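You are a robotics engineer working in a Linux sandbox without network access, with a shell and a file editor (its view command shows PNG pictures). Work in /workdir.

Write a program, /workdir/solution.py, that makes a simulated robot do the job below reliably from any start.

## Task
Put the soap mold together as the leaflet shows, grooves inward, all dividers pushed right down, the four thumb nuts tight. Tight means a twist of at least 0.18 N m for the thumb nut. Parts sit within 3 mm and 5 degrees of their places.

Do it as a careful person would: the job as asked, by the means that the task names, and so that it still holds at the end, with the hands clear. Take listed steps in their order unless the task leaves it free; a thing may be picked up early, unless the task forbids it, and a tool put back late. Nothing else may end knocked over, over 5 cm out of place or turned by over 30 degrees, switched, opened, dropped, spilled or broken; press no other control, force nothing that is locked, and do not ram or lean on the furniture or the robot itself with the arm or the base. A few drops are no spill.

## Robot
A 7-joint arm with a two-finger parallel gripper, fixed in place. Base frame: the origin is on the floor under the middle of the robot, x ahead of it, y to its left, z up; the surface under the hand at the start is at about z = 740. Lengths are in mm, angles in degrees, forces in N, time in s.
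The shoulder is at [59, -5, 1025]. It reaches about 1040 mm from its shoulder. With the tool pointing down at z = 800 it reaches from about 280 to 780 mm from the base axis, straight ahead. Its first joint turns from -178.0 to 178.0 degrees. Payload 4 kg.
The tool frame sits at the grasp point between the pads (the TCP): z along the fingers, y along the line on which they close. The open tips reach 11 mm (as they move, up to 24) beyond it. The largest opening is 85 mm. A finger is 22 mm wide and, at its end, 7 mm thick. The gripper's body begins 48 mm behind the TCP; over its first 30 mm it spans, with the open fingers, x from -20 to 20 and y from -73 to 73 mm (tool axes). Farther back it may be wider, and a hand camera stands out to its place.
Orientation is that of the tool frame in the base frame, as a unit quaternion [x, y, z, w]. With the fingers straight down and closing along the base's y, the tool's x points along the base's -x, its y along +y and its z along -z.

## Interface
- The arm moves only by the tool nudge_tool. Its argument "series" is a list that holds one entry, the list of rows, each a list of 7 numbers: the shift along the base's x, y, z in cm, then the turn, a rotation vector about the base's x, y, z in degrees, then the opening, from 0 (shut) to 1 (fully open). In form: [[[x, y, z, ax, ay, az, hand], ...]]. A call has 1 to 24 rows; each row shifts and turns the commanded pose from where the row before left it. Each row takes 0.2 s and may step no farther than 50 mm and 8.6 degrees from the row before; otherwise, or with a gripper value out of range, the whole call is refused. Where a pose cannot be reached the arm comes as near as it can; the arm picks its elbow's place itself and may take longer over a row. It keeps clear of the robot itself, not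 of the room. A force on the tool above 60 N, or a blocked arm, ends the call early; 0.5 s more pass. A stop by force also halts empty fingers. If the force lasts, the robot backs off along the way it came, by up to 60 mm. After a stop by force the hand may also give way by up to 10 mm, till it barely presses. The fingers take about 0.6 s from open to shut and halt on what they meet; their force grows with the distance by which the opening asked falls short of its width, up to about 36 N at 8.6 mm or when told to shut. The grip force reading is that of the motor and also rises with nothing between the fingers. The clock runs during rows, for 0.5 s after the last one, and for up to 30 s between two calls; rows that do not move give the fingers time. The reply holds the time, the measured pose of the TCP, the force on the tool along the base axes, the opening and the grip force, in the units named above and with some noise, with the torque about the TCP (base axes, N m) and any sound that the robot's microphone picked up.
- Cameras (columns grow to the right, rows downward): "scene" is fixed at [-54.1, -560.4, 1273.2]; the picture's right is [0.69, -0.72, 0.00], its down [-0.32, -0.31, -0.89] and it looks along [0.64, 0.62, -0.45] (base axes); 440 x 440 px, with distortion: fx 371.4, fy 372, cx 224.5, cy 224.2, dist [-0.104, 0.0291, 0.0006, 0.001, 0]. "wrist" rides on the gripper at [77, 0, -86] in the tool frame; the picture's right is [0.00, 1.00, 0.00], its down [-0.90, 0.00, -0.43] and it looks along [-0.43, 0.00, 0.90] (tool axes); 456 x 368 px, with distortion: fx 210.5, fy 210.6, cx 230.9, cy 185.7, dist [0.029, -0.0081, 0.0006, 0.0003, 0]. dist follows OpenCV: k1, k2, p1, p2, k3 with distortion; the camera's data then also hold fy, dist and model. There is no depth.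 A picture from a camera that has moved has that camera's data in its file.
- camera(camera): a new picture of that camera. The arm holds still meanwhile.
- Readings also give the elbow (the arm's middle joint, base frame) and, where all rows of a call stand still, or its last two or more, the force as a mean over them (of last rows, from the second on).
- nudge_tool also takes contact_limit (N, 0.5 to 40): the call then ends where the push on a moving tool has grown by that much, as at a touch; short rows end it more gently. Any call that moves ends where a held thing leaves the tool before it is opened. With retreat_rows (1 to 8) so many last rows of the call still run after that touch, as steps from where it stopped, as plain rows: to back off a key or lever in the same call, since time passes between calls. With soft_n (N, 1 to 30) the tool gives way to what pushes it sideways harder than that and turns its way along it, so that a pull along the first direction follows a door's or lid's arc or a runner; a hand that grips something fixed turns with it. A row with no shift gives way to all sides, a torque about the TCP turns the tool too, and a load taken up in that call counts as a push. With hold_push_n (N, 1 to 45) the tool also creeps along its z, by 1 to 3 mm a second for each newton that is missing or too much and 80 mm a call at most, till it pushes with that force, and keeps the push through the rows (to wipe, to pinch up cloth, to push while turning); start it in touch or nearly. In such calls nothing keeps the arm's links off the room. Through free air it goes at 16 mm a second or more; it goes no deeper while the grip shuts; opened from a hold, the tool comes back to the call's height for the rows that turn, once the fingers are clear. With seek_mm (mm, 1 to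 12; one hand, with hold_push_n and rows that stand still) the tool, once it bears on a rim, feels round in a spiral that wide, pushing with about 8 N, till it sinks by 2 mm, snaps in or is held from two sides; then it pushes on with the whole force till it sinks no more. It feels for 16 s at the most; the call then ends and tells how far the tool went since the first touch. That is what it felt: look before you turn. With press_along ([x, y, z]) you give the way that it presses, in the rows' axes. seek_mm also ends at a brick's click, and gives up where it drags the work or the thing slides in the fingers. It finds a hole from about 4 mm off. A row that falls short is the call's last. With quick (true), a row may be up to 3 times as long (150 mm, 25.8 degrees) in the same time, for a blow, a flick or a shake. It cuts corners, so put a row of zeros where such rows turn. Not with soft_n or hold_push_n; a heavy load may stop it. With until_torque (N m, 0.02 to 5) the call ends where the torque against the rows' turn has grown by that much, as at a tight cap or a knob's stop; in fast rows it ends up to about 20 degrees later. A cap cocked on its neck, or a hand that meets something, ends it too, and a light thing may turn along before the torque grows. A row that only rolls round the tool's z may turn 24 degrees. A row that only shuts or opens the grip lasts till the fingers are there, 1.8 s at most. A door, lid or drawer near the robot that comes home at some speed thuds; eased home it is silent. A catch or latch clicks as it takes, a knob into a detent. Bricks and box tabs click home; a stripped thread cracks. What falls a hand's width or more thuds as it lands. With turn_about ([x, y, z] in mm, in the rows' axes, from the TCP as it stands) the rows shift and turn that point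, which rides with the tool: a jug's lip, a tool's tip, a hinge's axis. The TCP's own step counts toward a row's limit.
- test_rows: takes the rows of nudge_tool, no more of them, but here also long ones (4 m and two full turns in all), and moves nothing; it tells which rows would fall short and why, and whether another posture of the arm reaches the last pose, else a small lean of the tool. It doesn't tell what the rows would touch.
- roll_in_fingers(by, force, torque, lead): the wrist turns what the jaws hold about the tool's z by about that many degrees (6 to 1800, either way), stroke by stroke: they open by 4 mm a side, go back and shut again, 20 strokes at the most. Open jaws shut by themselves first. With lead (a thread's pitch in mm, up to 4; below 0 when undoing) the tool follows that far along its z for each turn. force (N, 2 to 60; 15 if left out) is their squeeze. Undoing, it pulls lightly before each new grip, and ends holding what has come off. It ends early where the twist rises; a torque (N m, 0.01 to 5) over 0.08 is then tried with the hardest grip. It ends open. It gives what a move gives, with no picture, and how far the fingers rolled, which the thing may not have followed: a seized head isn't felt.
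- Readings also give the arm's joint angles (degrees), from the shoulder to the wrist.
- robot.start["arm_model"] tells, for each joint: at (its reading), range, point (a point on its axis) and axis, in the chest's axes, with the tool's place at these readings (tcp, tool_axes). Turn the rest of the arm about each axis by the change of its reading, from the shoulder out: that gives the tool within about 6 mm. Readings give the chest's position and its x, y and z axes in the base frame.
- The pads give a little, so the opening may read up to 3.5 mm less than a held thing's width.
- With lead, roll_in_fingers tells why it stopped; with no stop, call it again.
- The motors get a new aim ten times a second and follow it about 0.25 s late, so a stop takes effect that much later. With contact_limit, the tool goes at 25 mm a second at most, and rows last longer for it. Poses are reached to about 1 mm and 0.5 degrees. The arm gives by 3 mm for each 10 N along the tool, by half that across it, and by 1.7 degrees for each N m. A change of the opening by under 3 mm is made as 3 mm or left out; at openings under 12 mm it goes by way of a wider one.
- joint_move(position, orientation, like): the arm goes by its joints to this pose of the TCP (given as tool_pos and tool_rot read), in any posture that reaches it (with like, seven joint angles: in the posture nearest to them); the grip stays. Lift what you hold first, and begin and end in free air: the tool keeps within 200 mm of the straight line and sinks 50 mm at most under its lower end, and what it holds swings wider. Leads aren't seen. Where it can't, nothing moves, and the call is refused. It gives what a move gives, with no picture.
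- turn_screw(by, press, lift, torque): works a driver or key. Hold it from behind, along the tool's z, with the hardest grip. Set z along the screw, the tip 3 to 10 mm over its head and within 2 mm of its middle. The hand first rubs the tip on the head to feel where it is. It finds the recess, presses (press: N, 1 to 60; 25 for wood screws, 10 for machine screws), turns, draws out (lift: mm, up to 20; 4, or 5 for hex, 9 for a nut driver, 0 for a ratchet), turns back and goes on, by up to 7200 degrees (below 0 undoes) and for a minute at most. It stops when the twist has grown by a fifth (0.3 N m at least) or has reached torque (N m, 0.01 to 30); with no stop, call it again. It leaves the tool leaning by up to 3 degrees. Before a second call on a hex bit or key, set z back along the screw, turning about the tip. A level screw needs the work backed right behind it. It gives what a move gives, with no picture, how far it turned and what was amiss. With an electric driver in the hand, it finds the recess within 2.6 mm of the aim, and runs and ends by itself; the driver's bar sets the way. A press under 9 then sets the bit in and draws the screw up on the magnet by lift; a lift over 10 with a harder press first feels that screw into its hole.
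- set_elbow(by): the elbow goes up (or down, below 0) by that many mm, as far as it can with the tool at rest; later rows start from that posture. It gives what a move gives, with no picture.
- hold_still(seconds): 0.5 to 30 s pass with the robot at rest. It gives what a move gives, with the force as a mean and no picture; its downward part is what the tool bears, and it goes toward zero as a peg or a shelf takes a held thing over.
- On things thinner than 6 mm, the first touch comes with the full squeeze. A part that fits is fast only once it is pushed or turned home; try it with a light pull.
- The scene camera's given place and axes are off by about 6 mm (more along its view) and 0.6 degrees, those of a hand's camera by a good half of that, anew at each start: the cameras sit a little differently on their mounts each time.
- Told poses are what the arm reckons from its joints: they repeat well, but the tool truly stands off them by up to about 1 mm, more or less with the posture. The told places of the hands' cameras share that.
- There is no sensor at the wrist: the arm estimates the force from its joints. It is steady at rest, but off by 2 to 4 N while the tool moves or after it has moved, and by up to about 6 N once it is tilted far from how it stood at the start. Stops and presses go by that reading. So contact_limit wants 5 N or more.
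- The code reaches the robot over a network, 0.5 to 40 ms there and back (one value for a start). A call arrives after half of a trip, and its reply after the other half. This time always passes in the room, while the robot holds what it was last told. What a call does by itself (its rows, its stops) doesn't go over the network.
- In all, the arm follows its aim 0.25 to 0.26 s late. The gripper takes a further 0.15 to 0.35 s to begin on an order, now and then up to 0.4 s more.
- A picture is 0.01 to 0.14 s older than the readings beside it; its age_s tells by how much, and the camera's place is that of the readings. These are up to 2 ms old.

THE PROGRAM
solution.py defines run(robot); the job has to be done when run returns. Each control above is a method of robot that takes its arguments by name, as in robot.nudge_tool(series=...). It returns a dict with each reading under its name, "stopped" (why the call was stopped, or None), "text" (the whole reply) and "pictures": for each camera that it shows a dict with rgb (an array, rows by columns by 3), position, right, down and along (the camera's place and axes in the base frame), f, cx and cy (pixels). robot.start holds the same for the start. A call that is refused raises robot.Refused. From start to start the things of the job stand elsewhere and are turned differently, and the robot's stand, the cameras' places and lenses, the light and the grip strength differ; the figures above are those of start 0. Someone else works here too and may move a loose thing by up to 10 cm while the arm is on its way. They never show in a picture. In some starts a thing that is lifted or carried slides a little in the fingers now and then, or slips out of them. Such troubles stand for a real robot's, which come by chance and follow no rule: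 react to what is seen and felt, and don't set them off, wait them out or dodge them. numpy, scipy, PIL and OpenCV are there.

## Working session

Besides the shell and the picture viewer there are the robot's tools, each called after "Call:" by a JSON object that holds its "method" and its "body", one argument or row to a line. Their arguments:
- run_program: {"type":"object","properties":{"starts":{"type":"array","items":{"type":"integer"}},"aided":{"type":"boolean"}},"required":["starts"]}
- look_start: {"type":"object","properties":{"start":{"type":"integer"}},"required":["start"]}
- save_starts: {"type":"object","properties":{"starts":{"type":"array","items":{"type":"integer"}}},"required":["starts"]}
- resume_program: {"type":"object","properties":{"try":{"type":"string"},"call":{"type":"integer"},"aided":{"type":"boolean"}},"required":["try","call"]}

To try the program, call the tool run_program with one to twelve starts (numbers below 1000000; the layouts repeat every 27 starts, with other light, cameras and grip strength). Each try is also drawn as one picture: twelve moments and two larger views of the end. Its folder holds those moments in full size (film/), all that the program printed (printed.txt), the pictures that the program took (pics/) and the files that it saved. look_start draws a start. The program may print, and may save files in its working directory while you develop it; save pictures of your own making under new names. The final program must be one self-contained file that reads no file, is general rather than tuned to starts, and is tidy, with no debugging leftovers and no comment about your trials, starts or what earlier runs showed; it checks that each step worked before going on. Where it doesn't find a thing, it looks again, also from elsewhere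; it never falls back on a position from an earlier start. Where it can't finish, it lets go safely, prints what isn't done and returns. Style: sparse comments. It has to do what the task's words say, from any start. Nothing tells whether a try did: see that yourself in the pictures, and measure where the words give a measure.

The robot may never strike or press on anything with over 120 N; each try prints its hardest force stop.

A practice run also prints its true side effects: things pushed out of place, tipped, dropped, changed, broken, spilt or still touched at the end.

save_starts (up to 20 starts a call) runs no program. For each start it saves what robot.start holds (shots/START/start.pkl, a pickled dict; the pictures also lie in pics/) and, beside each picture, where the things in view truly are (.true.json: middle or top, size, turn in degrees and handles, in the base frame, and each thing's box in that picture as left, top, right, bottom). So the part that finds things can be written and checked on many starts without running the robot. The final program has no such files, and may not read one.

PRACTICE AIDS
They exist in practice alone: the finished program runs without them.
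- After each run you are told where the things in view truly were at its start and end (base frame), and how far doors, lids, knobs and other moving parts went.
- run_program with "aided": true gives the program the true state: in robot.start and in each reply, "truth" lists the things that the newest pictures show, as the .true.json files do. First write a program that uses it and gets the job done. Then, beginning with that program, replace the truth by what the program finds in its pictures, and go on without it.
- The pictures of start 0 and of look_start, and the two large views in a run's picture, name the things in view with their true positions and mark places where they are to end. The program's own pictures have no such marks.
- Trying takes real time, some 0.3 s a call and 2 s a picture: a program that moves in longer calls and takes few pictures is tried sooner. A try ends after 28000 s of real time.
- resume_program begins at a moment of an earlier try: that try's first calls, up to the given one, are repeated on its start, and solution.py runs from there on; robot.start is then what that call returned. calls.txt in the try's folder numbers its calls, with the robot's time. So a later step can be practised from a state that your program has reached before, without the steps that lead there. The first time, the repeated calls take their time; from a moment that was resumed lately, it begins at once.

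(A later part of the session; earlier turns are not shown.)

```bash
cd /workdir && sed -n 1,470p src/50_job.py
```

```text
# ---------------------------------------------------------------- the mold

class Seat:
    """Where a part belongs on the base.

    rims are the heights over that at which its tips, `tip` from its middle, must find an opening; rest is
    a place beside the seat where it can be pressed level; lead keeps a tip off the bottom of its groove.
    """

    def __init__(self, shape, place, rest, rims, tip=0.0, lead=0.0):
        self.shape, self.T, self.rest, self.rims, self.tip, self.lead = shape, flat(*place), rest, rims, tip, lead
        self.part = None


def seats():
    top, both = BASE_H + WALL_H, (-1, 1)
    return ([Seat(SIDE, (0, s * STUD_Y, BASE_H, 90 + 90 * s), (12, 0, STUD_TOP - BASE_H), STUD_STEPS - BASE_H, STUD_X)
             for s in both]
            + [Seat(END, (s * END_X, 0, BASE_H, 90 * s), (0, 13, WALL_H), [WALL_H], END.length / 2, 2.0) for s in both]
            + [Seat(LONG, (0, -s * LONG_Y, BASE_H, 90 + 90 * s), (0, STUD_Y - LONG_Y, WALL_H), [WALL_H], LONG.length / 2, 1.5)
               for s in both]
            + [Seat(CROSS, (s * CROSS_X, 0, BASE_H, 90), (6, 12, WALL_H), [WALL_H], CROSS.length / 2, 0.5) for s in (0, -1, 1)]
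            + [Seat(BATTEN, (s * STUD_X, 0, top, 90), (0, 65 * s, 0), STUD_STEPS - top, STUD_Y) for s in both]
            + [Seat(NUT, (x, y, top + BATTEN_H), (0, -0.45 * y, 0), [NUT_H]) for x, y in (STUDS[i] for i in (0, 3, 1, 2))])


# offsets (along the part, away from the blocked tip; across it) that are tried in turn
GROOVE_FEELERS = [(0, 0), (0.8, 0.5), (0.8, -0.5), (1.8, 0), (1, 2), (1, -2), (2.8, 0.5), (2.2, -2), (2.2, 2), (-1, 0), (3.8, 0)]
HOLE_FEELERS = [(0, 0)] + [(r * np.cos(a), r * np.sin(a)) for r, count, first in ((1.3, 6, 0), (2.4, 6, 0.5), (2.6, 6, 0), (3.6, 12, 0.5))
                           for a in (np.argsort(np.arange(count) % 2, kind='stable') + first) * 2 * np.pi / count]
WIGGLES = [(0, 0)] + [(s * b, s * a) for b, a in ((0, 0.6), (0.7, 0), (0, 1.2), (0.7, 0.9), (0.7, -0.9), (1.4, 0))
                      for s in (1, -1)]
# heights over a rim, and offsets, through which a tip is swung until it drops in
SWING = [(2, 0, 0), (2, 0, 0), (-1.2, 0, 0), (-1.7, 0.7, 1.3), (-2, -0.7, 1.3), (-2.3, -0.7, -1.3), (-2.6, 0.7, -1.3),
         (-2.9, 0, 0), (-3.3, 0, 0)]
THREAD_H = 6.0
TORQUE = 0.3


def headroom(shape):
    """The clearance under a carried part that allows for its sliding down in the fingers."""
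    return min(shape.height, 32) + 12


class Job:
    def __init__(self, robot):
        self.arm, self.seats = Arm(robot), seats()
        self.board = self.base = None
        self.held = self.grip = self.full_grip = self.span = self.origin = None
        self.loose, self.views, self.surveys, self.white = [], [], 0, np.ones(3, np.float32)
        self.homes, self.attempt, self.random = {}, 0, np.random.default_rng(0)

    @property
    def placed(self):
        return [s.part for s in self.seats if s.part]

    @property
    def scene(self):
        return [self.base] + self.placed + self.loose

    def whim(self):
        """A chance cost, so that a step that failed is not done in the same way again."""
        return self.random.uniform(0, 15 * self.attempt)

    def obstacles(self, but=None):
        return [Part(BOARD, self.board), Part(RACKS, self.board), Part(POSTS, self.base.T)] + [
            p for p in self.scene if p is not but]

    def floor(self, xy):
        """The height of the table, the board or the mold at this place."""
        tops = [TABLE_Z]
        for part in [Part(BOARD, self.board), self.base] + self.placed:
            local, boxes = apply(inv(part.T), (*xy, 0))[:2], part.shape.boxes
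            tops += list(part.T[2, 3] + boxes[((boxes[:, 0, :2] < local) & (local < boxes[:, 1, :2])).all(1), 1, 2])
        return max(tops)

    # ------------------------------------------------------------ moving and looking

    def go(self, T, z=TRAVEL_Z):
        """To T, over everything on the table."""
        arm, here = self.arm, self.arm.aimed
        z += 55 * max(abs(here[2, 1]), abs(T[2, 1]))
        near = norm((T - here)[:2, 3]) < 15 and norm(difference(here, T)[3:]) < 8
        stop = arm.move(*([] if near else [raised(A, z) for A in (here, T) if A[2, 3] < z - 1]), T)
        if stop == OUT_OF_REACH:
            arm.move(raised(arm.aimed, z + 60))
            arm.unfold(raised(T, z + 60))
            stop = arm.move(T)
        if not stop and norm((arm.T - T)[:3, 3]) > 3:
            log('   LAG', difference(arm.T, T))  #DBG
            arm.follow([T] * 3)
            arm.aimed = arm.T
            stop = arm.move(T)
        if stop:
            raise Trouble('the arm was stopped on its way')
        self.check_held()

    def look_at(self, point, eye_z=1000.0):
        if self.board is not None:
            point = apply(self.board, np.clip(apply(inv(self.board), point), (-480, -250, 0), (540, 130, 100)))
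        if self.held:
            self.go(vantage(point, eye_z + 70, self.arm.mount, (10, 0)))
        else:
            self.arm.asked = FULL_OPENING
            self.go(vantage(point, eye_z, self.arm.mount))
        return self.look()

    def look(self):
        view = self.arm.look()
        view.soft *= self.white
        if self.held:
            self.held.T = view.hand @ self.grip
            view.carried = [Part(self.held.shape, self.held.T)]
        keep_view(view)  #DBG
        return view

    def find_base(self):
        """Finds the base, and corrects the camera's mount and colours on it."""
        arm = self.arm
        arm.unfold(aim((500, 80, 1020), 0, 25))
        views = [self.look()]
        for y in (None, -150, 330):
            if y is not None:
                views.append(self.look_at(np.array([650, y, BOARD_Z]), 1120))
            bases = []
            for x, y, yaw in Plan(views, BASE, BOARD_Z + BASE_H, WORK_AREA).rectangles(*LINER, 3):
                bases.append(Part(BASE, flat(x, y, BOARD_Z, yaw - 180)))
                fit(views, bases[-1:], (10, 10, 6, 0.5, 0.5, 5), view_error=FIXED)
                log('    cand', describe(bases[-1]))  #DBG
            self.base = max(bases, key=lambda p: p.support, default=None)
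            if self.base and self.base.support > 0.5:
                break
        else:
            raise Trouble('the base is not in sight')
        centre = self.base.T[:3, 3] * [1, 1, 0]
        self.base.T = flat(*centre[:2], BOARD_Z, yaw_of(self.base.T))
        for offset, side, lean in (((-90, -170, 930), 0, 15), ((-30, -50, 895), 100, 0), ((-100, 0, 900), 0, 30),
                                   ((-40, 0, 885), 0, 0), ((-30, 50, 895), -100, 0), ((-90, 170, 930), 0, 15)):
            self.go(raised(aim(centre + offset, side, lean), 0), 880)
            views.append(self.look())
        before = arm.mount.copy()  #DBG
        fit(views, [self.base], (20, 20, 0.2, 0.05, 0.05, 10), reaches=(10, 7, 4, 3, 2, 1.5, 1.5),
            mount_error=(4, 4, 4, 0.4, 0.4, 0.4))
        log('base', describe(self.base), 'mount', untwist(inv(before) @ arm.mount))  #DBG
        if self.base.support < 0.55:
            raise Trouble('the base could not be measured')
        self.base.T = flat(*self.base.T[:3, 3], yaw_of(self.base.T))
        liner = apply(self.base.T, [(x, y, BASE_H) for x in (-70, 0, 70) for y in (-50, 0, 50)])
        self.white = 220 / np.median(np.vstack([v.colours(liner, []) for v in views]), axis=0).astype(np.float32)
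        for view in views:
            view.soft *= self.white
        self.views = views

    def missing(self, shape):
        return sum(s.shape is shape and not s.part for s in self.seats) - sum(p.shape is shape for p in self.loose)

    def survey(self):
        """Looks over the whole table, each time from other places, for the parts that are missing."""
        anchor = flat(*apply(self.base.T, (0, -35, 0))[:2], BOARD_Z, -90) if self.board is None else self.board
        dx, dy = ((0, 0), (45, 60), (-45, -50), (0, 100))[self.surveys % 4]
        views = [] if self.surveys else self.views
        self.surveys += 1
        for x, y in ((215, 0), (410, 30), (110, -135), (-110, -135), (-235, -40), (-400, 30), (-260, 70)):
            views.append(self.look_at(apply(anchor, (x + dx, y + dy, 20)), 1040))
        if self.surveys > 1:
            views += self.mold_views()
        for shape in (END, LONG, CROSS, SIDE, BATTEN, NUT):
            if shape is SIDE and self.board is None:
                self.board = self.board_under_racks()
                if self.board is None:
                    return
            if self.missing(shape) > 0:
                self.loose += find(shape, views, self.table_area(), self.scene, self.floor, self.missing(shape), self.surveys > 1)
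        for p in self.loose:  #DBG
            log('  loose', describe(p))  #DBG

    def find_dropped(self, shape, point):
        views = [self.look_at(np.r_[point[:2] + offset, 770], 1030) for offset in ((0, -60), (50, 0), (0, 60), (-50, 0))]
        found = find(shape, views, self.table_area(point, 220), self.scene, self.floor, 1, True)
        self.loose += found
        log('  DROPPED', point, *map(describe, found))  #DBG

    def table_area(self, point=SHOULDER, reach=1000):
        """The part of the table that lies within this reach of a point."""
        if self.board is None:
            return WORK_AREA
        corners = np.sort(apply(self.board, [(x, y, 0) for x in TABLE_AREA[::2] for y in TABLE_AREA[1::2]])[:, :2], axis=0)
        low, high = corners[:2].mean(0), corners[2:].mean(0)
        return np.clip(around(np.clip(point[:2], low, high), reach), [*low, *low], [*high, *high])

    def board_under_racks(self):
        boards = [flat(*p.T[:2, 3], BOARD_Z, wrap(2 * yaw_of(p.T)) / 2 - 90) @ flat(-slot, 0, 0)
                  for p in self.loose for slot in RACK_SLOTS[p.shape.name]]

        def misfit(T):
            return sum(min(20, *(norm(apply(T, (x, 0, 0))[:2] - p.T[:2, 3]) for x in RACK_SLOTS[p.shape.name]))
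                       for p in self.loose)
        return min(boards, key=misfit) if len(self.loose) > 2 else None

    def shift_mold(self, T):
        change = flat(*T[:2, 3], BOARD_Z, yaw_of(T)) @ inv(self.base.T)
        for part in [self.base] + self.placed:
            part.T = change @ part.T

    def drawn_mold(self):
        """The mold so far as one rigid part, with everything exactly in its seat."""
        return merged([self.base] + [Part(s.shape, self.base.T @ s.T) for s in self.seats if s.part])

    def track_mold(self, views, start=None):
        """Corrects the mold's pose as a whole; tells whether the views bear it out."""
        mold = self.drawn_mold()
        if start is not None:
            mold.T = start
        fit(views, [mold], (5, 5, 0.1, 0.05, 0.05, 2), self.loose, (4, 2.5, 1.5, 1.5))
        log('  track', describe(mold), 'moved', untwist(inv(self.base.T) @ mold.T))  #DBG
        if mold.support > 0.5:
            self.shift_mold(mold.T)
        return mold.support > 0.5

    def search_mold(self, views):
        """Finds the mold anew, by its liner or by the top of a side."""
        area, starts = around(self.base.T[:2, 3], 240), []
        if self.seats[0].part:
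            for x, y, yaw in Plan(views, SIDE, BOARD_Z + BASE_H + WALL_H, area).rectangles(SIDE.length, SIDE.width, 4):
                starts += [flat(x, y, BOARD_Z, yaw - 180) @ flat(0, s * STUD_Y, 0) for s in (-1, 1)]
        for x, y, yaw in Plan(views, BASE, BOARD_Z + BASE_H, area).rectangles(*LINER, 2):
            starts.append(flat(x, y, BOARD_Z, yaw - 180))
        molds = [Part(self.drawn_mold().shape, T) for T in starts]
        for mold in molds:
            fit(views, [mold], (10, 10, 0.5, 0.05, 0.05, 4), reaches=(6, 4, 2.5, 1.5), view_error=FIXED)
            log('    cand', describe(mold))  #DBG
        return bool(molds) and self.track_mold(views, max(molds, key=lambda p: p.support).T)

    def mold_views(self, spread=60, eye_z=1000):
        points = [apply(self.base.T, (x, -10, 60)) for x in (-spread, spread)]
        return [self.look_at(p, eye_z) for p in sorted(points, key=lambda p: norm(p - self.arm.aimed[:3, 3]))]

    def check_mold(self):
        """Measures the mold and each part in it."""
        for spread, eye_z in ((60, 1000), (130, 1060), (30, 1120)):
            views = self.mold_views(spread, eye_z)
            if self.track_mold(views):
                break
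            if self.search_mold(views):
                views = self.mold_views()
                if self.track_mold(views):
                    break
        else:
            raise Trouble('the mold is not in sight')
        for seat in self.seats:
            if seat.part:
                seat.part.T = self.base.T @ seat.T
        fit(views, [self.base] + self.placed, [(1, 1, 0.1, 0, 0, 0.3)] + [
            (1, 0.7, 1.5, 0.7, 0.5 * (p.shape is not NUT), 0.3 * (p.shape is not NUT)) for p in self.placed],
            self.loose, (3, 2, 1.5, 1.5))
        log('   base', describe(self.base))  #DBG
        log('   high', *['%.1f/%.2f' % (self.excess(s), s.part.support) for s in self.seats if s.part])  #DBG
        return views

    def excess(self, seat):
        """How far the higher tip of a placed part stands above its seat."""
        T = inv(self.base.T @ seat.T) @ seat.part.T
        return T[2, 3] + abs(T[2, 0]) * seat.shape.length / 2

    def mold_stayed(self, view):
        mold = merged([self.base] + self.placed)
        fit([view], [mold], (5, 5, 0.1, 0.05, 0.05, 2), self.loose, view_error=2 * VIEW_ERROR)
        moved = untwist(inv(self.base.T) @ mold.T)
        log('  stayed', describe(mold), 'moved', moved)  #DBG
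        return mold.support > 0.4 and norm(moved[:2]) < 3.5 and abs(moved[5]) < 1

    def inspect(self, part):
        """Measures a loose part from close by; it may have been moved."""
        self.loose.remove(part)
        shape = part.shape
        for eye_z in (985, 985, 1060, 985):
            along, across = (turn(Z * yaw_of(part.T)) * (0.15 * shape.length, 35, 0)).T[:2]
            if shape is NUT:
                along, across = X * 15, Y * 50
            points = [middle(part) + s * (along + across) for s in (-1, 1)]
            views = [self.look_at(p, eye_z) for p in sorted(points, key=lambda p: norm(p - self.arm.aimed[:3, 3]))]
            near = refine(part, views, self.scene, self.floor)
            log('  near', describe(near))  #DBG
            if near.support < 0.75:
                others = find(shape, views, self.table_area(middle(part), 140), self.scene, self.floor, 1, fallen(part))
                near = others[0] if others and others[0].support > near.support + 0.05 else near
            if near.support > 0.4 and not any(overlap(near, p) for p in self.scene):
                settled, part = norm(middle(near) - middle(part)) < 40 and eye_z < 1000, near
                if settled and part.support > 0.52:
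                    self.loose.append(part)
                    self.level(part, views)
                    return part, views
        raise Trouble(f'the {shape.name} is not where it was')

    def level(self, part, views):
        """Measures a part that stands squarely on the board or the table with that known."""
        floor = self.floor(middle(part)[:2])
        if tilt_of(part.T) < {NUT: 8, BATTEN: 1.5}.get(part.shape, 2) and abs(part.T[2, 3] - floor) < 3.5:
            part.T = flat(*middle(part)[:2], floor, yaw_of(part.T))
            part.slack = (4, 4, 0.3, 0.05, 0.05, 2 * (part.shape is not NUT))
        fit(views, [part], part.slack, self.scene, (2.5, 1.5, 1.5))
        log('  level', describe(part), part.slack[2])  #DBG

    # ------------------------------------------------------------ picking and laying down

    def has_room(self, hand):
        """Whether the hand and the wrist stay over the table."""
        ends = apply(inv(self.board), apply(hand, [(0, 0, 0), (0, 0, -WRIST_TO_TCP)]))
        return ends[:, 0].min() > TABLE_AREA[0] + 35 and ends[:, 0].max() < TABLE_AREA[2] and ends[:, 1].max() < TABLE_AREA[3]

    def plan_grasp(self, part, grasps, goals=()):
        """The best of these grasps that is clear and also serves at one of the goals, and that goal."""
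        options = []
        for G, goal in product(grasps, goals or [None]):
            ends = [part.T @ G.hand] + ([goal @ G.squared] if goals else [])
            if all(reachable(shifted(T, Z * z)) for T, top in zip(ends, (45, 90)) for z in (0, top)) and self.has_room(ends[0]):
                strain = sum(0.1 * abs(lean_and_roll(T)[1]) + max(0, norm(wrist_of(T)) - 705) for T in ends)
                options.append((G.cost + strain + self.whim(), G, goal))
        others, studs = self.obstacles(part), [Part(POSTS, self.base.T)]
        for _, G, goal in sorted(options, key=lambda o: o[0]):
            hand, span = part.T @ G.hand, span_of(part.shape, G.squared)
            if goals and (clearance(goal @ G.squared, span + 12, studs) < 4 if goal[2, 2] > 0.5
                          else clearance(goal @ G.squared, span + 12, others) < 2):
                continue
            for opening in G.opening + np.array([16, 9]):
                way = [(hand, o) for o in np.linspace(opening, span, 3)]
                if fallen(part):
                    out = way_out(part, hand)
                    way += [(shifted(hand, 22 * out), opening)] + [(shifted(hand, 45 * out + Z * z), max(opening, 50)) for z in (0, 40)]
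                if all(clearance(T, o, others) > 0.7 for T, o in way):
                    return G._replace(opening=opening), goal
        return None, None

    def rack_places(self, shape):
        return [self.homes[shape], self.homes[shape] @ HALF_TURN] if shape in self.homes else []

    def perches(self, part):
        """Poses flat across the near side's top from which a part can be taken by its faces."""
        studs = apply(self.base.T, [(x, y, BASE_H + WALL_H + 2) for x, y in STUDS])
        for x, yaw in product((80, 40, 0), (60, -60, 90, -90)):
            perch = Part(part.shape, self.base.T @ flat(np.copysign(x, yaw), -STUD_Y, BASE_H + WALL_H, yaw) @ laid_flat(part))
            if gap(studs, perch).min() > 11 and self.plan_grasp(perch, face_grasps(perch), self.rack_places(part.shape))[0]:
                yield perch.T

    def plan_nut_grasp(self, nut):
        """A grasp from which the nut can be turned upright, or halfway there."""
        axis, options = nut.T[:3, 2], []
        ways = range(-90, 91, 15) if abs(axis[2]) > 0.99 else heading(axis) + np.array([0, 180])
        for way, lean in product(ways, NUT_LEANS):
            cost = min(unrest(inv(aim((0, 0, 0), way, lean)) @ nut.T, then) for then in NUT_LEANS) + 0.8 * abs(lean)
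            for opening, depth in product((42, 37), (9, 6, 4.5, 3, 1.5)):
                T = nut_grasp(nut, way, lean, depth)
                if reachable(T) and reachable(shifted(T, Z * 45)) and self.has_room(T):
                    fit_cost = 0.1 * abs(wrap(way)) + 3 * abs(depth - 6 - abs(lean) / 15) - opening
                    options.append((cost + fit_cost + self.whim() / 3, T, opening))
        others = self.obstacles(nut)
        for _, T, opening in sorted(options, key=lambda o: o[0]):
            if clearance(T, opening, others) > 1.7:
                along = unit(np.cross(axis, T[:3, 1]))
                nut.T = pose(nut.T[:3, 3], np.c_[along, np.cross(axis, along), axis])
                nut.slack = nut.slack if axis[2] > 0.99 else (2, 2, 2, 2, 2, 0)
                return Grasp(inv(nut.T) @ T, inv(nut.T) @ T, opening, 0)
        return None

    def pick(self, part, views, G):
        arm, shape = self.arm, part.shape
        out, span = way_out(part, part.T @ G.hand), span_of(shape, G.squared)
        by_edges, exact = abs(G.squared[2, 1]) > 0.5, np.allclose(G.hand, G.squared) and not fallen(part)
        arm.asked = max(G.opening, 50)
        self.go(shifted(part.T @ G.hand, 45 * out))
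        view, again = self.look(), Part(shape, part.T)
        fit([view], [again], (2, 2, 0.5, 0.2, 0.2, 0.5), [p for p in self.scene if p is not part], (4, 2.5, 1.5), FIXED)
        log('  above', describe(again))  #DBG
        if again.support < min(0.5, 0.6 * part.support) and not fallen(part):
            raise Trouble(f'the {shape.name} is not where it was')
        fit(views + [view], [part], part.slack, self.scene, (3, 2, 1.5))
        part.T = arm.T @ inv(view.hand) @ part.T
        log('  found', describe(part))  #DBG
        arm.grip(G.opening)
        goal = part.T @ G.hand
        blocked = arm.move(shifted(goal, 36 * out), goal, step=12, contact_limit=12)
        if not blocked:
            if by_edges and arm.slide(-9 * out, step=3, contact_limit=6):
                arm.slide(1.5 * out)
            arm.grip(0)
        rep(arm, '  gripped', goal)  #DBG
        if blocked or not span - 4.2 < arm.opening < (span + 2.2 if exact else G.opening - 5):
            arm.grip(G.opening)
            arm.move(shifted(goal, 45 * out), step=15)
            raise Trouble(f'the fingers did not get hold of the {shape.name}')
        self.loose.remove(part)
        self.held, self.origin, self.full_grip, self.span = part, part.T, inv(G.squared), span
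        if shape.name in RACK_SLOTS and not fallen(part) and part.T[2, 3] < BOARD_Z + 4:
            self.homes[shape] = flat(*part.T[:2, 3], BOARD_Z, yaw_of(part.T))
        # the pads square the part and set it in the middle; only in their plane is it as it was seen
        self.grip = twist(untwist(inv(arm.T) @ goal) * (1, 0, 1, 0, 1, 0)) @ self.full_grip
        arm.slide(Z * 45, step=15)
        self.check_held()
        if fallen(part) and not by_edges:
            self.go(raised(flat(*part.T[:2, 3], TRAVEL_Z, yaw_of(part.T)) @ G.squared, 0))

    def check_held(self):
        if self.held and self.arm.opening < max(1.5, self.span - 5):
            raise Dropped('a part slipped out of the fingers')

    def release(self, rise=50):
        arm, part = self.arm, self.held
        arm.slide(Z * max(0.0, arm.T[2, 3] - arm.aimed[2, 3] - 1))
        part.T, self.held = arm.T @ self.grip, None
        arm.grip(arm.opening + 12)
        arm.move(raised(arm.aimed, arm.aimed[2, 3] + rise), step=20)
        return part

    def free_places(self, shape, near, others):
        """Poses on the board with room for this shape and the fingers, the best first."""
        deep = int(170 - max(30, 0.4 * shape.length))
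        spots = apply(self.board, [(x, y, 0) for x in range(-410, 411, 10) for y in range(-deep, min(deep, 100) + 1, 10)])
        spine = np.linspace(-0.5, 0.5, 9)[:, None] * (shape.length - shape.width) * self.board[:3, 1] + Z * 8
        room = np.min([gap(spots[:, None] + spine, p).min(1) + 10 * (p.shape is RACKS)
                       for p in others if p.shape is not BOARD], axis=0) - shape.width / 2
        cost = np.linalg.norm(spots - near, axis=1) + 40 * np.maximum(0, 35 - room)
        return [flat(*spots[i], yaw_of(self.board) + 90) for i in np.argsort(cost) if room[i] > 12]

    def lay_down(self, place, slot=None):
        """Lowers the held part on to a place, or feels it into a rack's slot."""
        arm, shape = self.arm, self.held.shape
        self.go(shifted(place, Z * headroom(shape)) @ inv(self.grip))
        if not (slot and self.feel_in(slot, place, 0)):
            arm.slide(-Z * (self.height_over(place) + 6), step=5, contact_limit=7)
        rep(arm, '  laid down', place @ inv(self.grip))  #DBG
        part = self.release(headroom(shape) + 6)
        part.T = place
        self.loose.append(part)

    def handiest(self, places):
        """Of these poses for the held part, the one that suits the wrist best."""
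        return min(places, key=lambda T: (not reachable(T @ inv(self.grip)), abs(lean_and_roll(T @ inv(self.grip))[1])))

    def put_back(self, near=None, keep_clear=()):
        """Frees the hand: the held part goes back to its rack, or on to a free place."""
        shape, near = self.held.shape, self.origin[:3, 3] if near is None else near
        if shape is not NUT and abs(self.grip[1, 2]) > 0.5:
            return self.lay_down(self.origin)
        if shape in self.homes:
            self.straighten()
            return self.lay_down(self.handiest(self.rack_places(shape)), Seat(shape, (0, 0, 0), None, [RAIL_H], 64))
        turns, others = [pose(), HALF_TURN], self.obstacles() + list(keep_clear)
        if shape is NUT:
            hand = aim((0, 0, 0), 0, min(NUT_LEANS, key=lambda lean: unrest(self.grip, lean)))
            nut = hand @ self.grip
            lowest = min(apply(nut, NUT.points)[:, 2].min(),
                         apply(hand, [(x, 0, tip_length(NUT.width)) for x in (-11, 11)])[:, 2].min() - 1)
            nut = shifted(nut, -np.r_[apply(nut, Z * NUT_H / 2)[:2], lowest])
            turns = [flat(0, 0, 0, way) @ nut for way in (0, 40, -40)]
            log('  lay nut', tilt_of(nut), tilt_of(hand))  #DBG
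        for place in self.free_places(shape, near, others):
            for T in (place @ R for R in turns):
                hand = T @ inv(self.grip)
                if (all(reachable(shifted(hand, Z * z), 705) for z in (0, 110))
                        and clearance(shifted(hand, Z * 4), shape.width + 12, others) > 3):
                    return self.lay_down(T)
        self.lay_down(self.origin)

    def drag(self, part):
        """Draws a part that the fingers cannot get round toward where there is more room."""
        arm, others = self.arm, self.obstacles(part)
        ways = [turn(Z * (yaw_of(part.T) + a)) @ X * 30 for a in range(0, 360, 45)]
        way = max(ways, key=lambda w: np.min([gap(spine(part) + w, p) for p in others[1:] if p is not self.base], axis=0)
```

```bash
cd /workdir && sed -n 470,940p src/50_job.py
```

```text
        way = max(ways, key=lambda w: np.min([gap(spine(part) + w, p) for p in others[1:] if p is not self.base], axis=0)
                  .clip(0, 50).mean() + self.whim() / 5)
        column = middle(part) + Z * np.arange(30)[:, None]
        top = column[gap(column, part) < 1.5][-1]
        hands = [aim(top + Z * tip_length(0), side, lean) for side in range(-90, 91, 30) for lean in (0, 20, 40)]
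        T = max(hands, key=lambda T: (reachable(shifted(T, Z * 30)), min(4, clearance(T, 0, others)), -tilt_of(T @ pose(R=DOWN))))
        arm.asked = 0.0
        self.go(shifted(T, Z * 30))
        log('  DRAG', describe(part), way)  #DBG
        if arm.move(shifted(T, -Z * 15), step=5, contact_limit=7):
            start = arm.T
            arm.slide(way - Z * 2, step=4, contact_limit=15)
            part.T = shifted(part.T, (arm.T - start)[:3, 3] * [1, 1, 0])
        arm.slide(Z * 50, step=15)
        self.check_mold()

    def ready(self, part, views, near=None, keep_clear=()):
        """Brings a part that cannot be taken as it lies one step nearer to standing freely."""
        shape, place = part.shape, None
        if shape is NUT:
            G = self.plan_nut_grasp(part)
        else:
            grasps = face_grasps(part) if fallen(part) and shape is not BATTEN else top_grasps(shape, SKEWS)
            G = self.plan_grasp(part, grasps, self.rack_places(shape))[0]
        if not G and fallen(part) and shape is not BATTEN:
            places = (list(islice(self.perches(part), 3)) if self.seats[0].part else
                      [T @ laid_flat(part) for T in self.free_places(shape, middle(part), self.obstacles(part))[:60:4]])
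            G, place = self.plan_grasp(part, edge_grasps(part), places) if places else (None, None)
        log('  READY', describe(part), G and (untwist(G.hand), G.opening, G.cost), place is not None)  #DBG
        if not G:
            return self.drag(part)
        self.pick(part, views, G)
        if place is None:
            self.put_back(near, keep_clear)
        else:
            self.lay_down(place)

    def pull_needed(self):
        """How far the mold has to come toward the robot for the hand to stand upright over every stud."""
        for pull in range(0, 250, 2):
            studs = apply(self.base.T, [(x, y - pull, STUD_TOP + 40) for x, y in STUDS])
            if (all(norm(wrist_of(aim(p))) < (724 if pull == 0 else 719) for p in studs)
                    and apply(inv(self.board), studs)[:, 1].max() < (145 if pull == 0 else 130)):
                return pull
        raise Trouble('the mold stands out of reach')

    def bring_near(self):
        pull, arm = self.pull_needed(), self.arm
        if not pull:
            return
        swept = Part(BASE, self.base.T @ flat(0, -pull, 0))
        log('pull', pull)  #DBG
        for _ in range(8):
            nuts = [p for p in self.loose if p.shape is NUT and gap(middle(p), swept) < NUT_R + 14]
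            if not nuts:
                break
            self.ready(*self.inspect(nuts[0]), None, [swept])
        self.check_mold()
        side = self.seats[0].part
        T = min((side.T @ grasp(SIDE, CROSS_X / 2, way, 0, 22) for way in (0, 180)), key=lambda T: abs(lean_and_roll(T)[1]))
        arm.asked = SIDE.width + 18
        self.go(shifted(T, Z * 40))
        if arm.move(T, step=12, contact_limit=12):
            raise Trouble('the fingers met something beside the near side')
        arm.grip(0)
        start = arm.T
        arm.slide(-self.base.T[:3, 1] * (pull + 1), step=6)
        rep(arm, '  pulled', arm.aimed)  #DBG
        self.shift_mold(shifted(self.base.T, (arm.T - start)[:3, 3] * [1, 1, 0]))
        arm.move(arm.T)
        arm.grip(SIDE.width + 18)
        arm.slide(Z * 50, step=20)
        self.check_mold()

    # ------------------------------------------------------------ seating

    def aim_of(self, seat, like):
        """The seat's pose, taken from the parts that it engages, and turned the way of `like`."""
        T = self.base.T @ seat.T
        holders = {END: (SIDE, [(s * END_X, 5, 0) for s in (-1, 1)]), LONG: (END, [(s * LONG_Y, 1.5, 0) for s in (-1, 1)]),
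                   CROSS: (LONG, [(s * CROSS_X, 0, 0) for s in (-1, 0, 1)])}
        if seat.shape in holders:
            shape, marks = holders[seat.shape]
            a, b = (min(apply(p.T, np.add(marks, Z * 0.8 * WALL_H)), key=lambda w: norm(w - T[:3, 3]))
                    for p in self.placed if p.shape is shape)
            skew = wrap(2 * (heading(b - a) - yaw_of(T))) / 2
            T = flat(*(a + b)[:2] / 2, T[2, 3], yaw_of(T) + skew * (0.3 if seat.shape is CROSS else 1))
        if seat.shape is SIDE:
            T = T @ flat(0, -0.3, 0)
        if seat.shape is NUT:
            return flat(*T[:3, 3], heading(T[:3, 3] - SHOULDER))
        return T if T[:3, 0] @ like[:3, 0] > 0 else T @ HALF_TURN

    def rest_of(self, seat, goal):
        return shifted(goal, (self.base.T @ seat.T)[:3, :3] @ seat.rest)

    def hover(self, seat, like):
        """Brings the held part over its rest and checks that the mold is there; gives the seat's pose."""
        for _ in range(4):
            goal = self.aim_of(seat, like)
            if not reachable(shifted(goal, Z * (seat.rims[0] + 5)) @ inv(self.grip), 732):
                raise Trouble('the mold has been moved out of reach')
            T = shifted(self.rest_of(seat, goal), Z * headroom(seat.shape)) @ inv(self.grip)
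            self.go(raised(T, 0), max(TRAVEL_Z, T[2, 3]))
            view = self.look()
            log('   true', truth_of(TRUE_NAME[seat.shape], self.held.T[:3, 3]), 'mine', middle(self.held))  #DBG
            if self.mold_stayed(view):
                return goal
            self.check_mold()
        raise Trouble('the mold keeps moving')

    def pinch(self):
        """The middle of the pads' hold, in the held part's frame."""
        shape, hand = self.held.shape, inv(self.grip)
        z = shape.height - min(16, shape.height / 2)
        return hand[:3, 3] + hand[:3, 2] * (z - hand[2, 3]) / hand[2, 2]

    def pivot(self, angle):
        """Takes into account that the held part has turned between the pads."""
        self.grip = self.grip @ pose(self.pinch(), turn(Y * angle)) @ pose(-self.pinch())

    def settle(self, rest):
        """Presses the held part level on a rest, which tells how it sits in the fingers; mends a slid grip."""
        arm, shape = self.arm, self.held.shape
        for _ in range(3):
            T = rest @ inv(self.grip)
            arm.move(shifted(T, Z * min(arm.aimed[2, 3] - T[2, 3], headroom(shape) - 5)))
            touched = arm.move(shifted(T, -Z * 10), step=5, contact_limit=10)
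            self.check_held()
            if not touched:
                return False
            arm.slide(-Z * 6, step=3)
            x = untwist(inv(arm.T @ self.grip) @ rest)
            self.pivot(x[4])
            self.grip = self.grip @ flat(0, 0, rest[2, 3] - (arm.T @ self.grip)[2, 3])
            slid = (inv(self.grip) - inv(self.full_grip))[2, 3]
            log('   settle', x, 'slid %.1f' % slid, 'F', arm.force)  #DBG
            arm.move(shifted(arm.T, -Z * 0.5))
            if -3.5 < slid < min(10, shape.height / 3):
                arm.slide(Z * 5)
                return True
            arm.grip(max(shape.width + 6, 12.5))
            arm.slide(-Z * (slid - 1), step=5, contact_limit=8)
            arm.grip(0)
            self.grip = self.grip @ flat(0, 0, rest[2, 3] - (arm.T @ self.grip)[2, 3])
            log('   REGRIP', arm.opening)  #DBG
            self.check_held()
            arm.slide(Z * 5)
        return False

    def straighten(self):
        """Levels the held part lengthwise on the near side's top."""
        rest = self.handiest([self.base.T @ flat(0, -STUD_Y, BASE_H + WALL_H, yaw) for yaw in (0, 180)])
        self.go(shifted(rest, Z * headroom(self.held.shape)) @ inv(self.grip))
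        return self.settle(rest)

    def lags(self, tip):
        """How much higher than commanded the held part's two tips are."""
        tips = apply(self.grip, [(tip, 0, 0), (-tip, 0, 0)])
        return (apply(self.arm.T, tips) - apply(self.arm.aimed, tips))[:, 2]

    def height_over(self, goal):
        return (self.arm.T @ self.grip)[2, 3] - goal[2, 3]

    def feel_in(self, seat, goal, first, shove=0.0):
        """Feels one tip after the other past each rim and pushes the part home; tells whether it went.

        Once the first tip is in its groove it is drawn against the bottom, by shove more than should be needed.
        """
        arm, tip = self.arm, seat.tip
        along, across, heights = 0.0, np.zeros(2), np.full(2, seat.rims[0] + 4.0)

        def hand(dx=0.0, dy=0.0):
            slope = np.degrees(np.array([0, heights[1] - heights[0], across[0] - across[1]]) / (2 * tip))
            return goal @ pose((along + dx, across.mean() + dy, heights.mean()), turn(slope)) @ inv(self.grip)

        def passes(i, rim, path):
            for moves in (SWING, [(-min(6.0, rim - 1), 0, 0)]):
                for height, dx, dy in moves:
                    heights[i] = rim + height
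                    path.append(hand(dx, dy))
                arm.follow(path)
                path, lag = [], self.lags(tip)[i]
                log('    feel', rim, i, height, np.array([along, across[i]]), 'lag', self.lags(tip), 'F', arm.force)  #DBG
                if lag > 1.6:
                    lever_arm, yielded = (1 - 2 * i) * tip - self.pinch()[0], max(0.0, -height - lag - 0.6)
                    self.pivot(-np.degrees(0.7 * yielded * lever_arm / max(abs(lever_arm), tip) ** 2))
                    return False
            return True

        arm.move(shifted(arm.aimed, Z * max(0.0, hand()[2, 3] - arm.aimed[2, 3])), hand(), step=15)
        for rim in seat.rims:
            heights[:] = rim + 2.5
            if arm.move(hand(), step=5, contact_limit=10):
                return False
            for i in (first, 1 - first):
                away = 2 * i - 1
                centre = (along + away * (seat.lead if i == first else 2 * seat.lead + shove), across[i])
                for back, aside in GROOVE_FEELERS if seat.lead else HOLE_FEELERS[:None if rim == seat.rims[0] else 13]:
                    heights[i] = rim + 2
                    lifted = hand()
                    along, across[i] = centre[0] + back * away, centre[1] + aside
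                    if passes(i, rim, [lifted]):
                        break
                else:
                    return False
            along -= (seat.lead + shove / 2) * away
            heights[:] = max(rim - 9, 1)
            arm.follow([hand()])
            heights[:] = max(rim - 12, 1)
            arm.follow([hand()])
            log('    step %.1f' % heights[0], 'lag', self.lags(tip), 'F', arm.force)  #DBG
            if self.lags(tip).max() > 2.6:
                return False
        centre = (along, across.copy())
        for back, aside in WIGGLES if seat.shape is CROSS else WIGGLES[:4]:
            heights[:] = self.height_over(goal) + 2 * bool(back or aside)
            along, across = centre[0] + back, centre[1] + aside
            arm.follow([hand()] * 2)
            heights[:] = -4
            arm.move(hand(), step=3, contact_limit=11)
            log('    sink', (back, aside), 'level %.1f' % self.height_over(goal), 'lag', self.lags(tip), 'F', arm.force)  #DBG
            if self.height_over(goal) < 3:
                arm.move(shifted(arm.T, -Z * 10), step=3)
                log('    press', 'level %.1f' % self.height_over(goal), 'lag', self.lags(tip), 'F', arm.force)  #DBG
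                if self.height_over(goal) < 1.5:
                    return True
        return False

    def feel_on(self, seat, goal):
        """Feels the held nut over the stud's tip and down to the thread; tells whether it went."""
        arm, rim = self.arm, seat.rims[0]

        def hand(offset, height):
            return goal @ flat(*offset, height) @ inv(self.grip)

        last = (0, 0)
        arm.move(shifted(arm.aimed, Z * (rim + 4 - self.height_over(goal))), hand(last, rim + 4), step=15)
        for offset in HOLE_FEELERS:
            arm.follow([hand(last, rim + 2)] + [hand(offset, rim + z) for z in (2, 2, -1, -4)])
            last = offset
            log('    feel nut', np.array(offset), 'level %.1f' % self.height_over(goal), 'F', arm.force)  #DBG
            if self.height_over(goal) < rim - 2.2:
                arm.move(hand(offset, THREAD_H - 3), step=2)
                log('    thread', 'level %.1f' % self.height_over(goal), 'F', arm.force)  #DBG
                if self.height_over(goal) < THREAD_H + 2:
                    return True
        return False

    def insert(self, seat, like):
        """Brings the held part into its seat, a nut only on to its thread; gives the seat's pose."""
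        for attempt in range(4):
            level = attempt > 0 and seat.shape in (END, CROSS) and self.straighten()
            goal = self.hover(seat, like)
            first = (attempt + ((goal @ inv(self.grip))[:3, 0] @ goal[:3, 0] < 0)) % 2
            shove = attempt * (seat.shape in (END, LONG))
            if level or self.settle(self.rest_of(seat, goal)):
                if self.feel_on(seat, goal) if seat.shape is NUT else self.feel_in(seat, goal, int(first), shove):
                    return goal
            self.look()  #DBG
            log('   FAILED', truth_of(TRUE_NAME[seat.shape], self.held.T[:3, 3]), 'mine', middle(self.held))  #DBG
            self.check_held()
            self.arm.slide(Z * (seat.rims[0] + 25 - self.height_over(goal)), step=8)
            self.check_mold()
        raise Trouble(f'the {seat.shape.name} does not go in')

    def press_down(self, seat):
        """Presses on a placed part with the fingertips; gives how far it still stands above its seat."""
        arm, shape, excess = self.arm, seat.shape, []
        arm.asked = 0.0
        for x in (0,) if shape is NUT else (-0.3 * shape.length, 0.3 * shape.length):
            top = apply(self.base.T @ seat.T, (x, 0, shape.height))
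            T = aim(top + Z * (tip_length(0) - 1), heading(top))
            self.go(raised(shifted(T, Z * 30), 0), 890)
            arm.move(shifted(T, -Z * 5), step=5, contact_limit=10)
            arm.slide(-Z * 8, step=3)
            excess.append(arm.T[2, 3] - T[2, 3])
            arm.slide(Z * 35)
        log('  PRESS', shape.name, np.array(excess))  #DBG
        return max(excess)

    def faces_out(self, part, views):
        """Whether a placed part fits the views better with its grooves on the other side."""
        rivals = [Part(part.shape, T) for T in ways_round(part)]
        for rival in rivals:
            fit(views, [rival], (1, 0.7, 1, 0.5, 0.3, 0.3), [p for p in self.scene if p is not part], (2.5, 1.5, 1.5), FIXED)
        log('   grooves %.2f %.2f' % (rivals[0].support, rivals[1].support))  #DBG
        return rivals[1].support > rivals[0].support

    def verify(self, newest):
        """Presses down whatever looks high; the newest part counts as loose again if it stays so or faces out."""
        views, part, fault = self.check_mold(), newest.part, None
        for seat in self.seats:
            if seat.part and seat.shape is not NUT and (
                    self.excess(seat) > 2 or part.support < 0.5 if seat is newest else self.excess(seat) > 3.5):
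                if self.press_down(seat) > 2 and seat is newest:
                    fault = 'is not right down'
        if part.shape in (SIDE, END) and self.faces_out(part, views) and self.faces_out(part, self.mold_views(110, 985)):
            part.T, fault = part.T @ HALF_TURN, 'has its grooves outward'
        if fault:
            self.loose.append(part)
            newest.part = None
            raise Trouble(f'the {part.shape.name} {fault}')

    # ------------------------------------------------------------ nuts

    def nut_hand(self, seat, height, roll=0.0):
        """The hand around a nut that is this high over its seat, with the fingertips clear of the batten."""
        p = np.r_[seat.part.T[:2, 3], (self.base.T @ seat.T)[2, 3] + height + 6 + tip_length(NUT.width) - 1]
        return aim(p, heading(p - SHOULDER) + roll)

    def cinch(self, seat, height):
        """Turns a nut on with the hardest grip; tells whether it became so tight that the pads slipped.

        The fingers part as they climb a corner of the nut, which takes about twice the twist asked for.
        """
        arm, openings, slipped = self.arm, [], 0
        arm.move(self.nut_hand(seat, height, 75))
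        arm.grip(0)
        if arm.opening < NUT.width - 6:
            seat.part = None
            raise Dropped('a nut is not on its stud')
        while len(openings) < 30 and slipped < 7 and not arm.spin(-5):
            openings.append(arm.opening)
            slipped += bool(slipped or arm.opening > min(openings) + 1.15)
        log('  cinch', slipped, openings, 'yaw', self.look() and truth_of('thumb nut', seat.part.T[:3, 3]))  #DBG
        arm.grip(NUT.width + 10)
        return slipped == 7

    def screw(self, seat, height, loose=True):
        """Runs the nut between the fingers down from this height; tells whether it came tight at the bottom."""
        arm, tight = self.arm, False
        for _ in range(8):
            if loose:
                rolled, stop = arm.roll(720, TORQUE)
                height -= rolled / 360
                loose = not stop and height > 0.05
                arm.slide(Z * (self.nut_hand(seat, max(0.0, height)) - arm.aimed)[2, 3])
            else:
                tight = self.cinch(seat, max(0.0, height))
                if tight or height < -2:
                    break
                height, loose = height - 0.4, True
        log('  screwed', height, tight)  #DBG
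        arm.move(raised(arm.aimed, arm.aimed[2, 3] + 40), step=20)
        return tight and height < 1.5

    def tighten(self, seat):
        """Feels whether a nut is on its stud, right down and tight, and makes it so."""
        arm = self.arm
        for attempt in range(4):
            height = max(0.0, self.press_down(seat))
            arm.asked = NUT.width + 14
            T = self.nut_hand(seat, height)
            self.go(shifted(T, Z * 25), 890)
            if arm.move(T, step=8, contact_limit=10):
                raise Trouble('the fingers met something beside a nut')
            if attempt > 1 and height > 2:
                height -= arm.roll(-432, 2 * TORQUE)[0] / 360
            if self.screw(seat, height, attempt > 1):
                return
        raise Trouble('a nut does not come tight')

    # ------------------------------------------------------------ steps

    def next_loose(self, seat):
        """The part to take for this seat: first what lies on the mold, then what has fallen and can be raised."""
        goal = self.base.T @ seat.T

        def rank(part):
            clear = (np.abs(apply(inv(self.base.T), spine(part))[:, :2]) > (160, 115)).any(1).all()
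            flipped = part.shape is END and part.T[:3, 0] @ goal[:3, 0] < 0
            return clear, fallen(part) != bool(self.seats[0].part), flipped, norm((part.T - goal)[:3, 3]) + 5 * self.whim()

        for looks in range(4):
            parts = [p for p in self.loose if p.shape is seat.shape]
            if parts and self.board is not None and (looks or self.missing(seat.shape) <= 0):
                return min(parts, key=rank)
            if looks < 3:
                self.survey()
        raise Trouble(f'no {seat.shape.name} is in sight')

    def fetch(self, seat):
        """Picks up a part for this seat; gives the pose in which it is to go there."""
        part, goal = self.next_loose(seat), self.base.T @ seat.T
        for _ in range(6):
            part, views = self.inspect(part)
            if part.shape is NUT:
                G, way = self.plan_nut_grasp(part), goal
            else:
                G, way = self.plan_grasp(part, top_grasps(part.shape),
                                         [goal] if part.shape in (SIDE, END) else [goal, goal @ HALF_TURN])
            if not G:
                self.ready(part, views, goal[:3, 3])
                part = part if self.seats[0].part else self.next_loose(seat)
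                continue
            log('  plan', untwist(G.hand @ inv(aim((0, 0, 0)))), G.opening)  #DBG
            self.pick(part, views, G)
            if part.shape is not NUT or unrest(self.grip, 0) < 2.5:
                return way
            self.put_back()
        raise Trouble(f'the {seat.shape.name} cannot be taken')

    def fill(self, seat):
        if self.seats[0].part:
            self.bring_near()
        goal = self.insert(seat, self.fetch(seat))
        if seat.shape is NUT:
            seat.part, self.held = self.held, None
            seat.part.T = goal
            keep_job(self, 'nut')  #DBG
            if not self.screw(seat, THREAD_H):
                self.check_mold()
                self.tighten(seat)
        else:
            seat.part = self.release()
            seat.part.T = goal
        self.verify(seat)

    def recover(self, trouble):
        """Frees the hand, lifts it clear and looks for what has fallen."""
        arm, point = self.arm, self.arm.T[:3, 3]
        lost, self.held = (self.held, None) if isinstance(trouble, Dropped) else (None, self.held)
        if self.held:
            self.put_back()
        arm.grip(max(arm.asked, arm.opening + 10))
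        arm.move(raised(arm.aimed, TRAVEL_Z), step=20)
        self.check_mold()
        if lost:
            self.find_dropped(lost.shape, point)

    def run(self):
        self.find_base()
        self.survey()
        self.assemble()

    def assemble(self):
        """Fills the seats in their order and then goes over the nuts once more."""
        unchecked, troubles, trouble = [s for s in self.seats if s.shape is NUT], {}, None
        while unchecked:
            seat = next((s for s in self.seats if not s.part), unchecked[0])
            log('=== seat', self.seats.index(seat), seat.shape.name, 'call', self.arm.robot.calls, self.arm.reading['joint angles'])  #DBG
            keep_job(self, '%d_%d' % (self.seats.index(seat), self.arm.robot.calls))  #DBG
            self.attempt = troubles.get(seat, 0)
            try:
                if trouble:
                    self.recover(trouble)
                    trouble = None
                if seat.part:
                    self.bring_near()
                    self.tighten(seat)
                    self.check_mold()
                    unchecked.remove(seat)
                else:
                    self.fill(seat)
            except Trouble as error:
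                log('RETRY', error)  #DBG
                trouble, troubles[seat] = error, self.attempt + 1
                if self.attempt > 6:
                    raise


def run(robot):
    robot = Spy(robot)  #DBG
    job = Job(robot)
    try:
        job.run()
        print('Done. cpu %d' % time.process_time())
    except Trouble as trouble:
        log('TROUBLE', trouble)  #DBG
        print(f'Not done: {trouble}.', sum(bool(s.part) for s in job.seats), 'cpu %d' % time.process_time())
```

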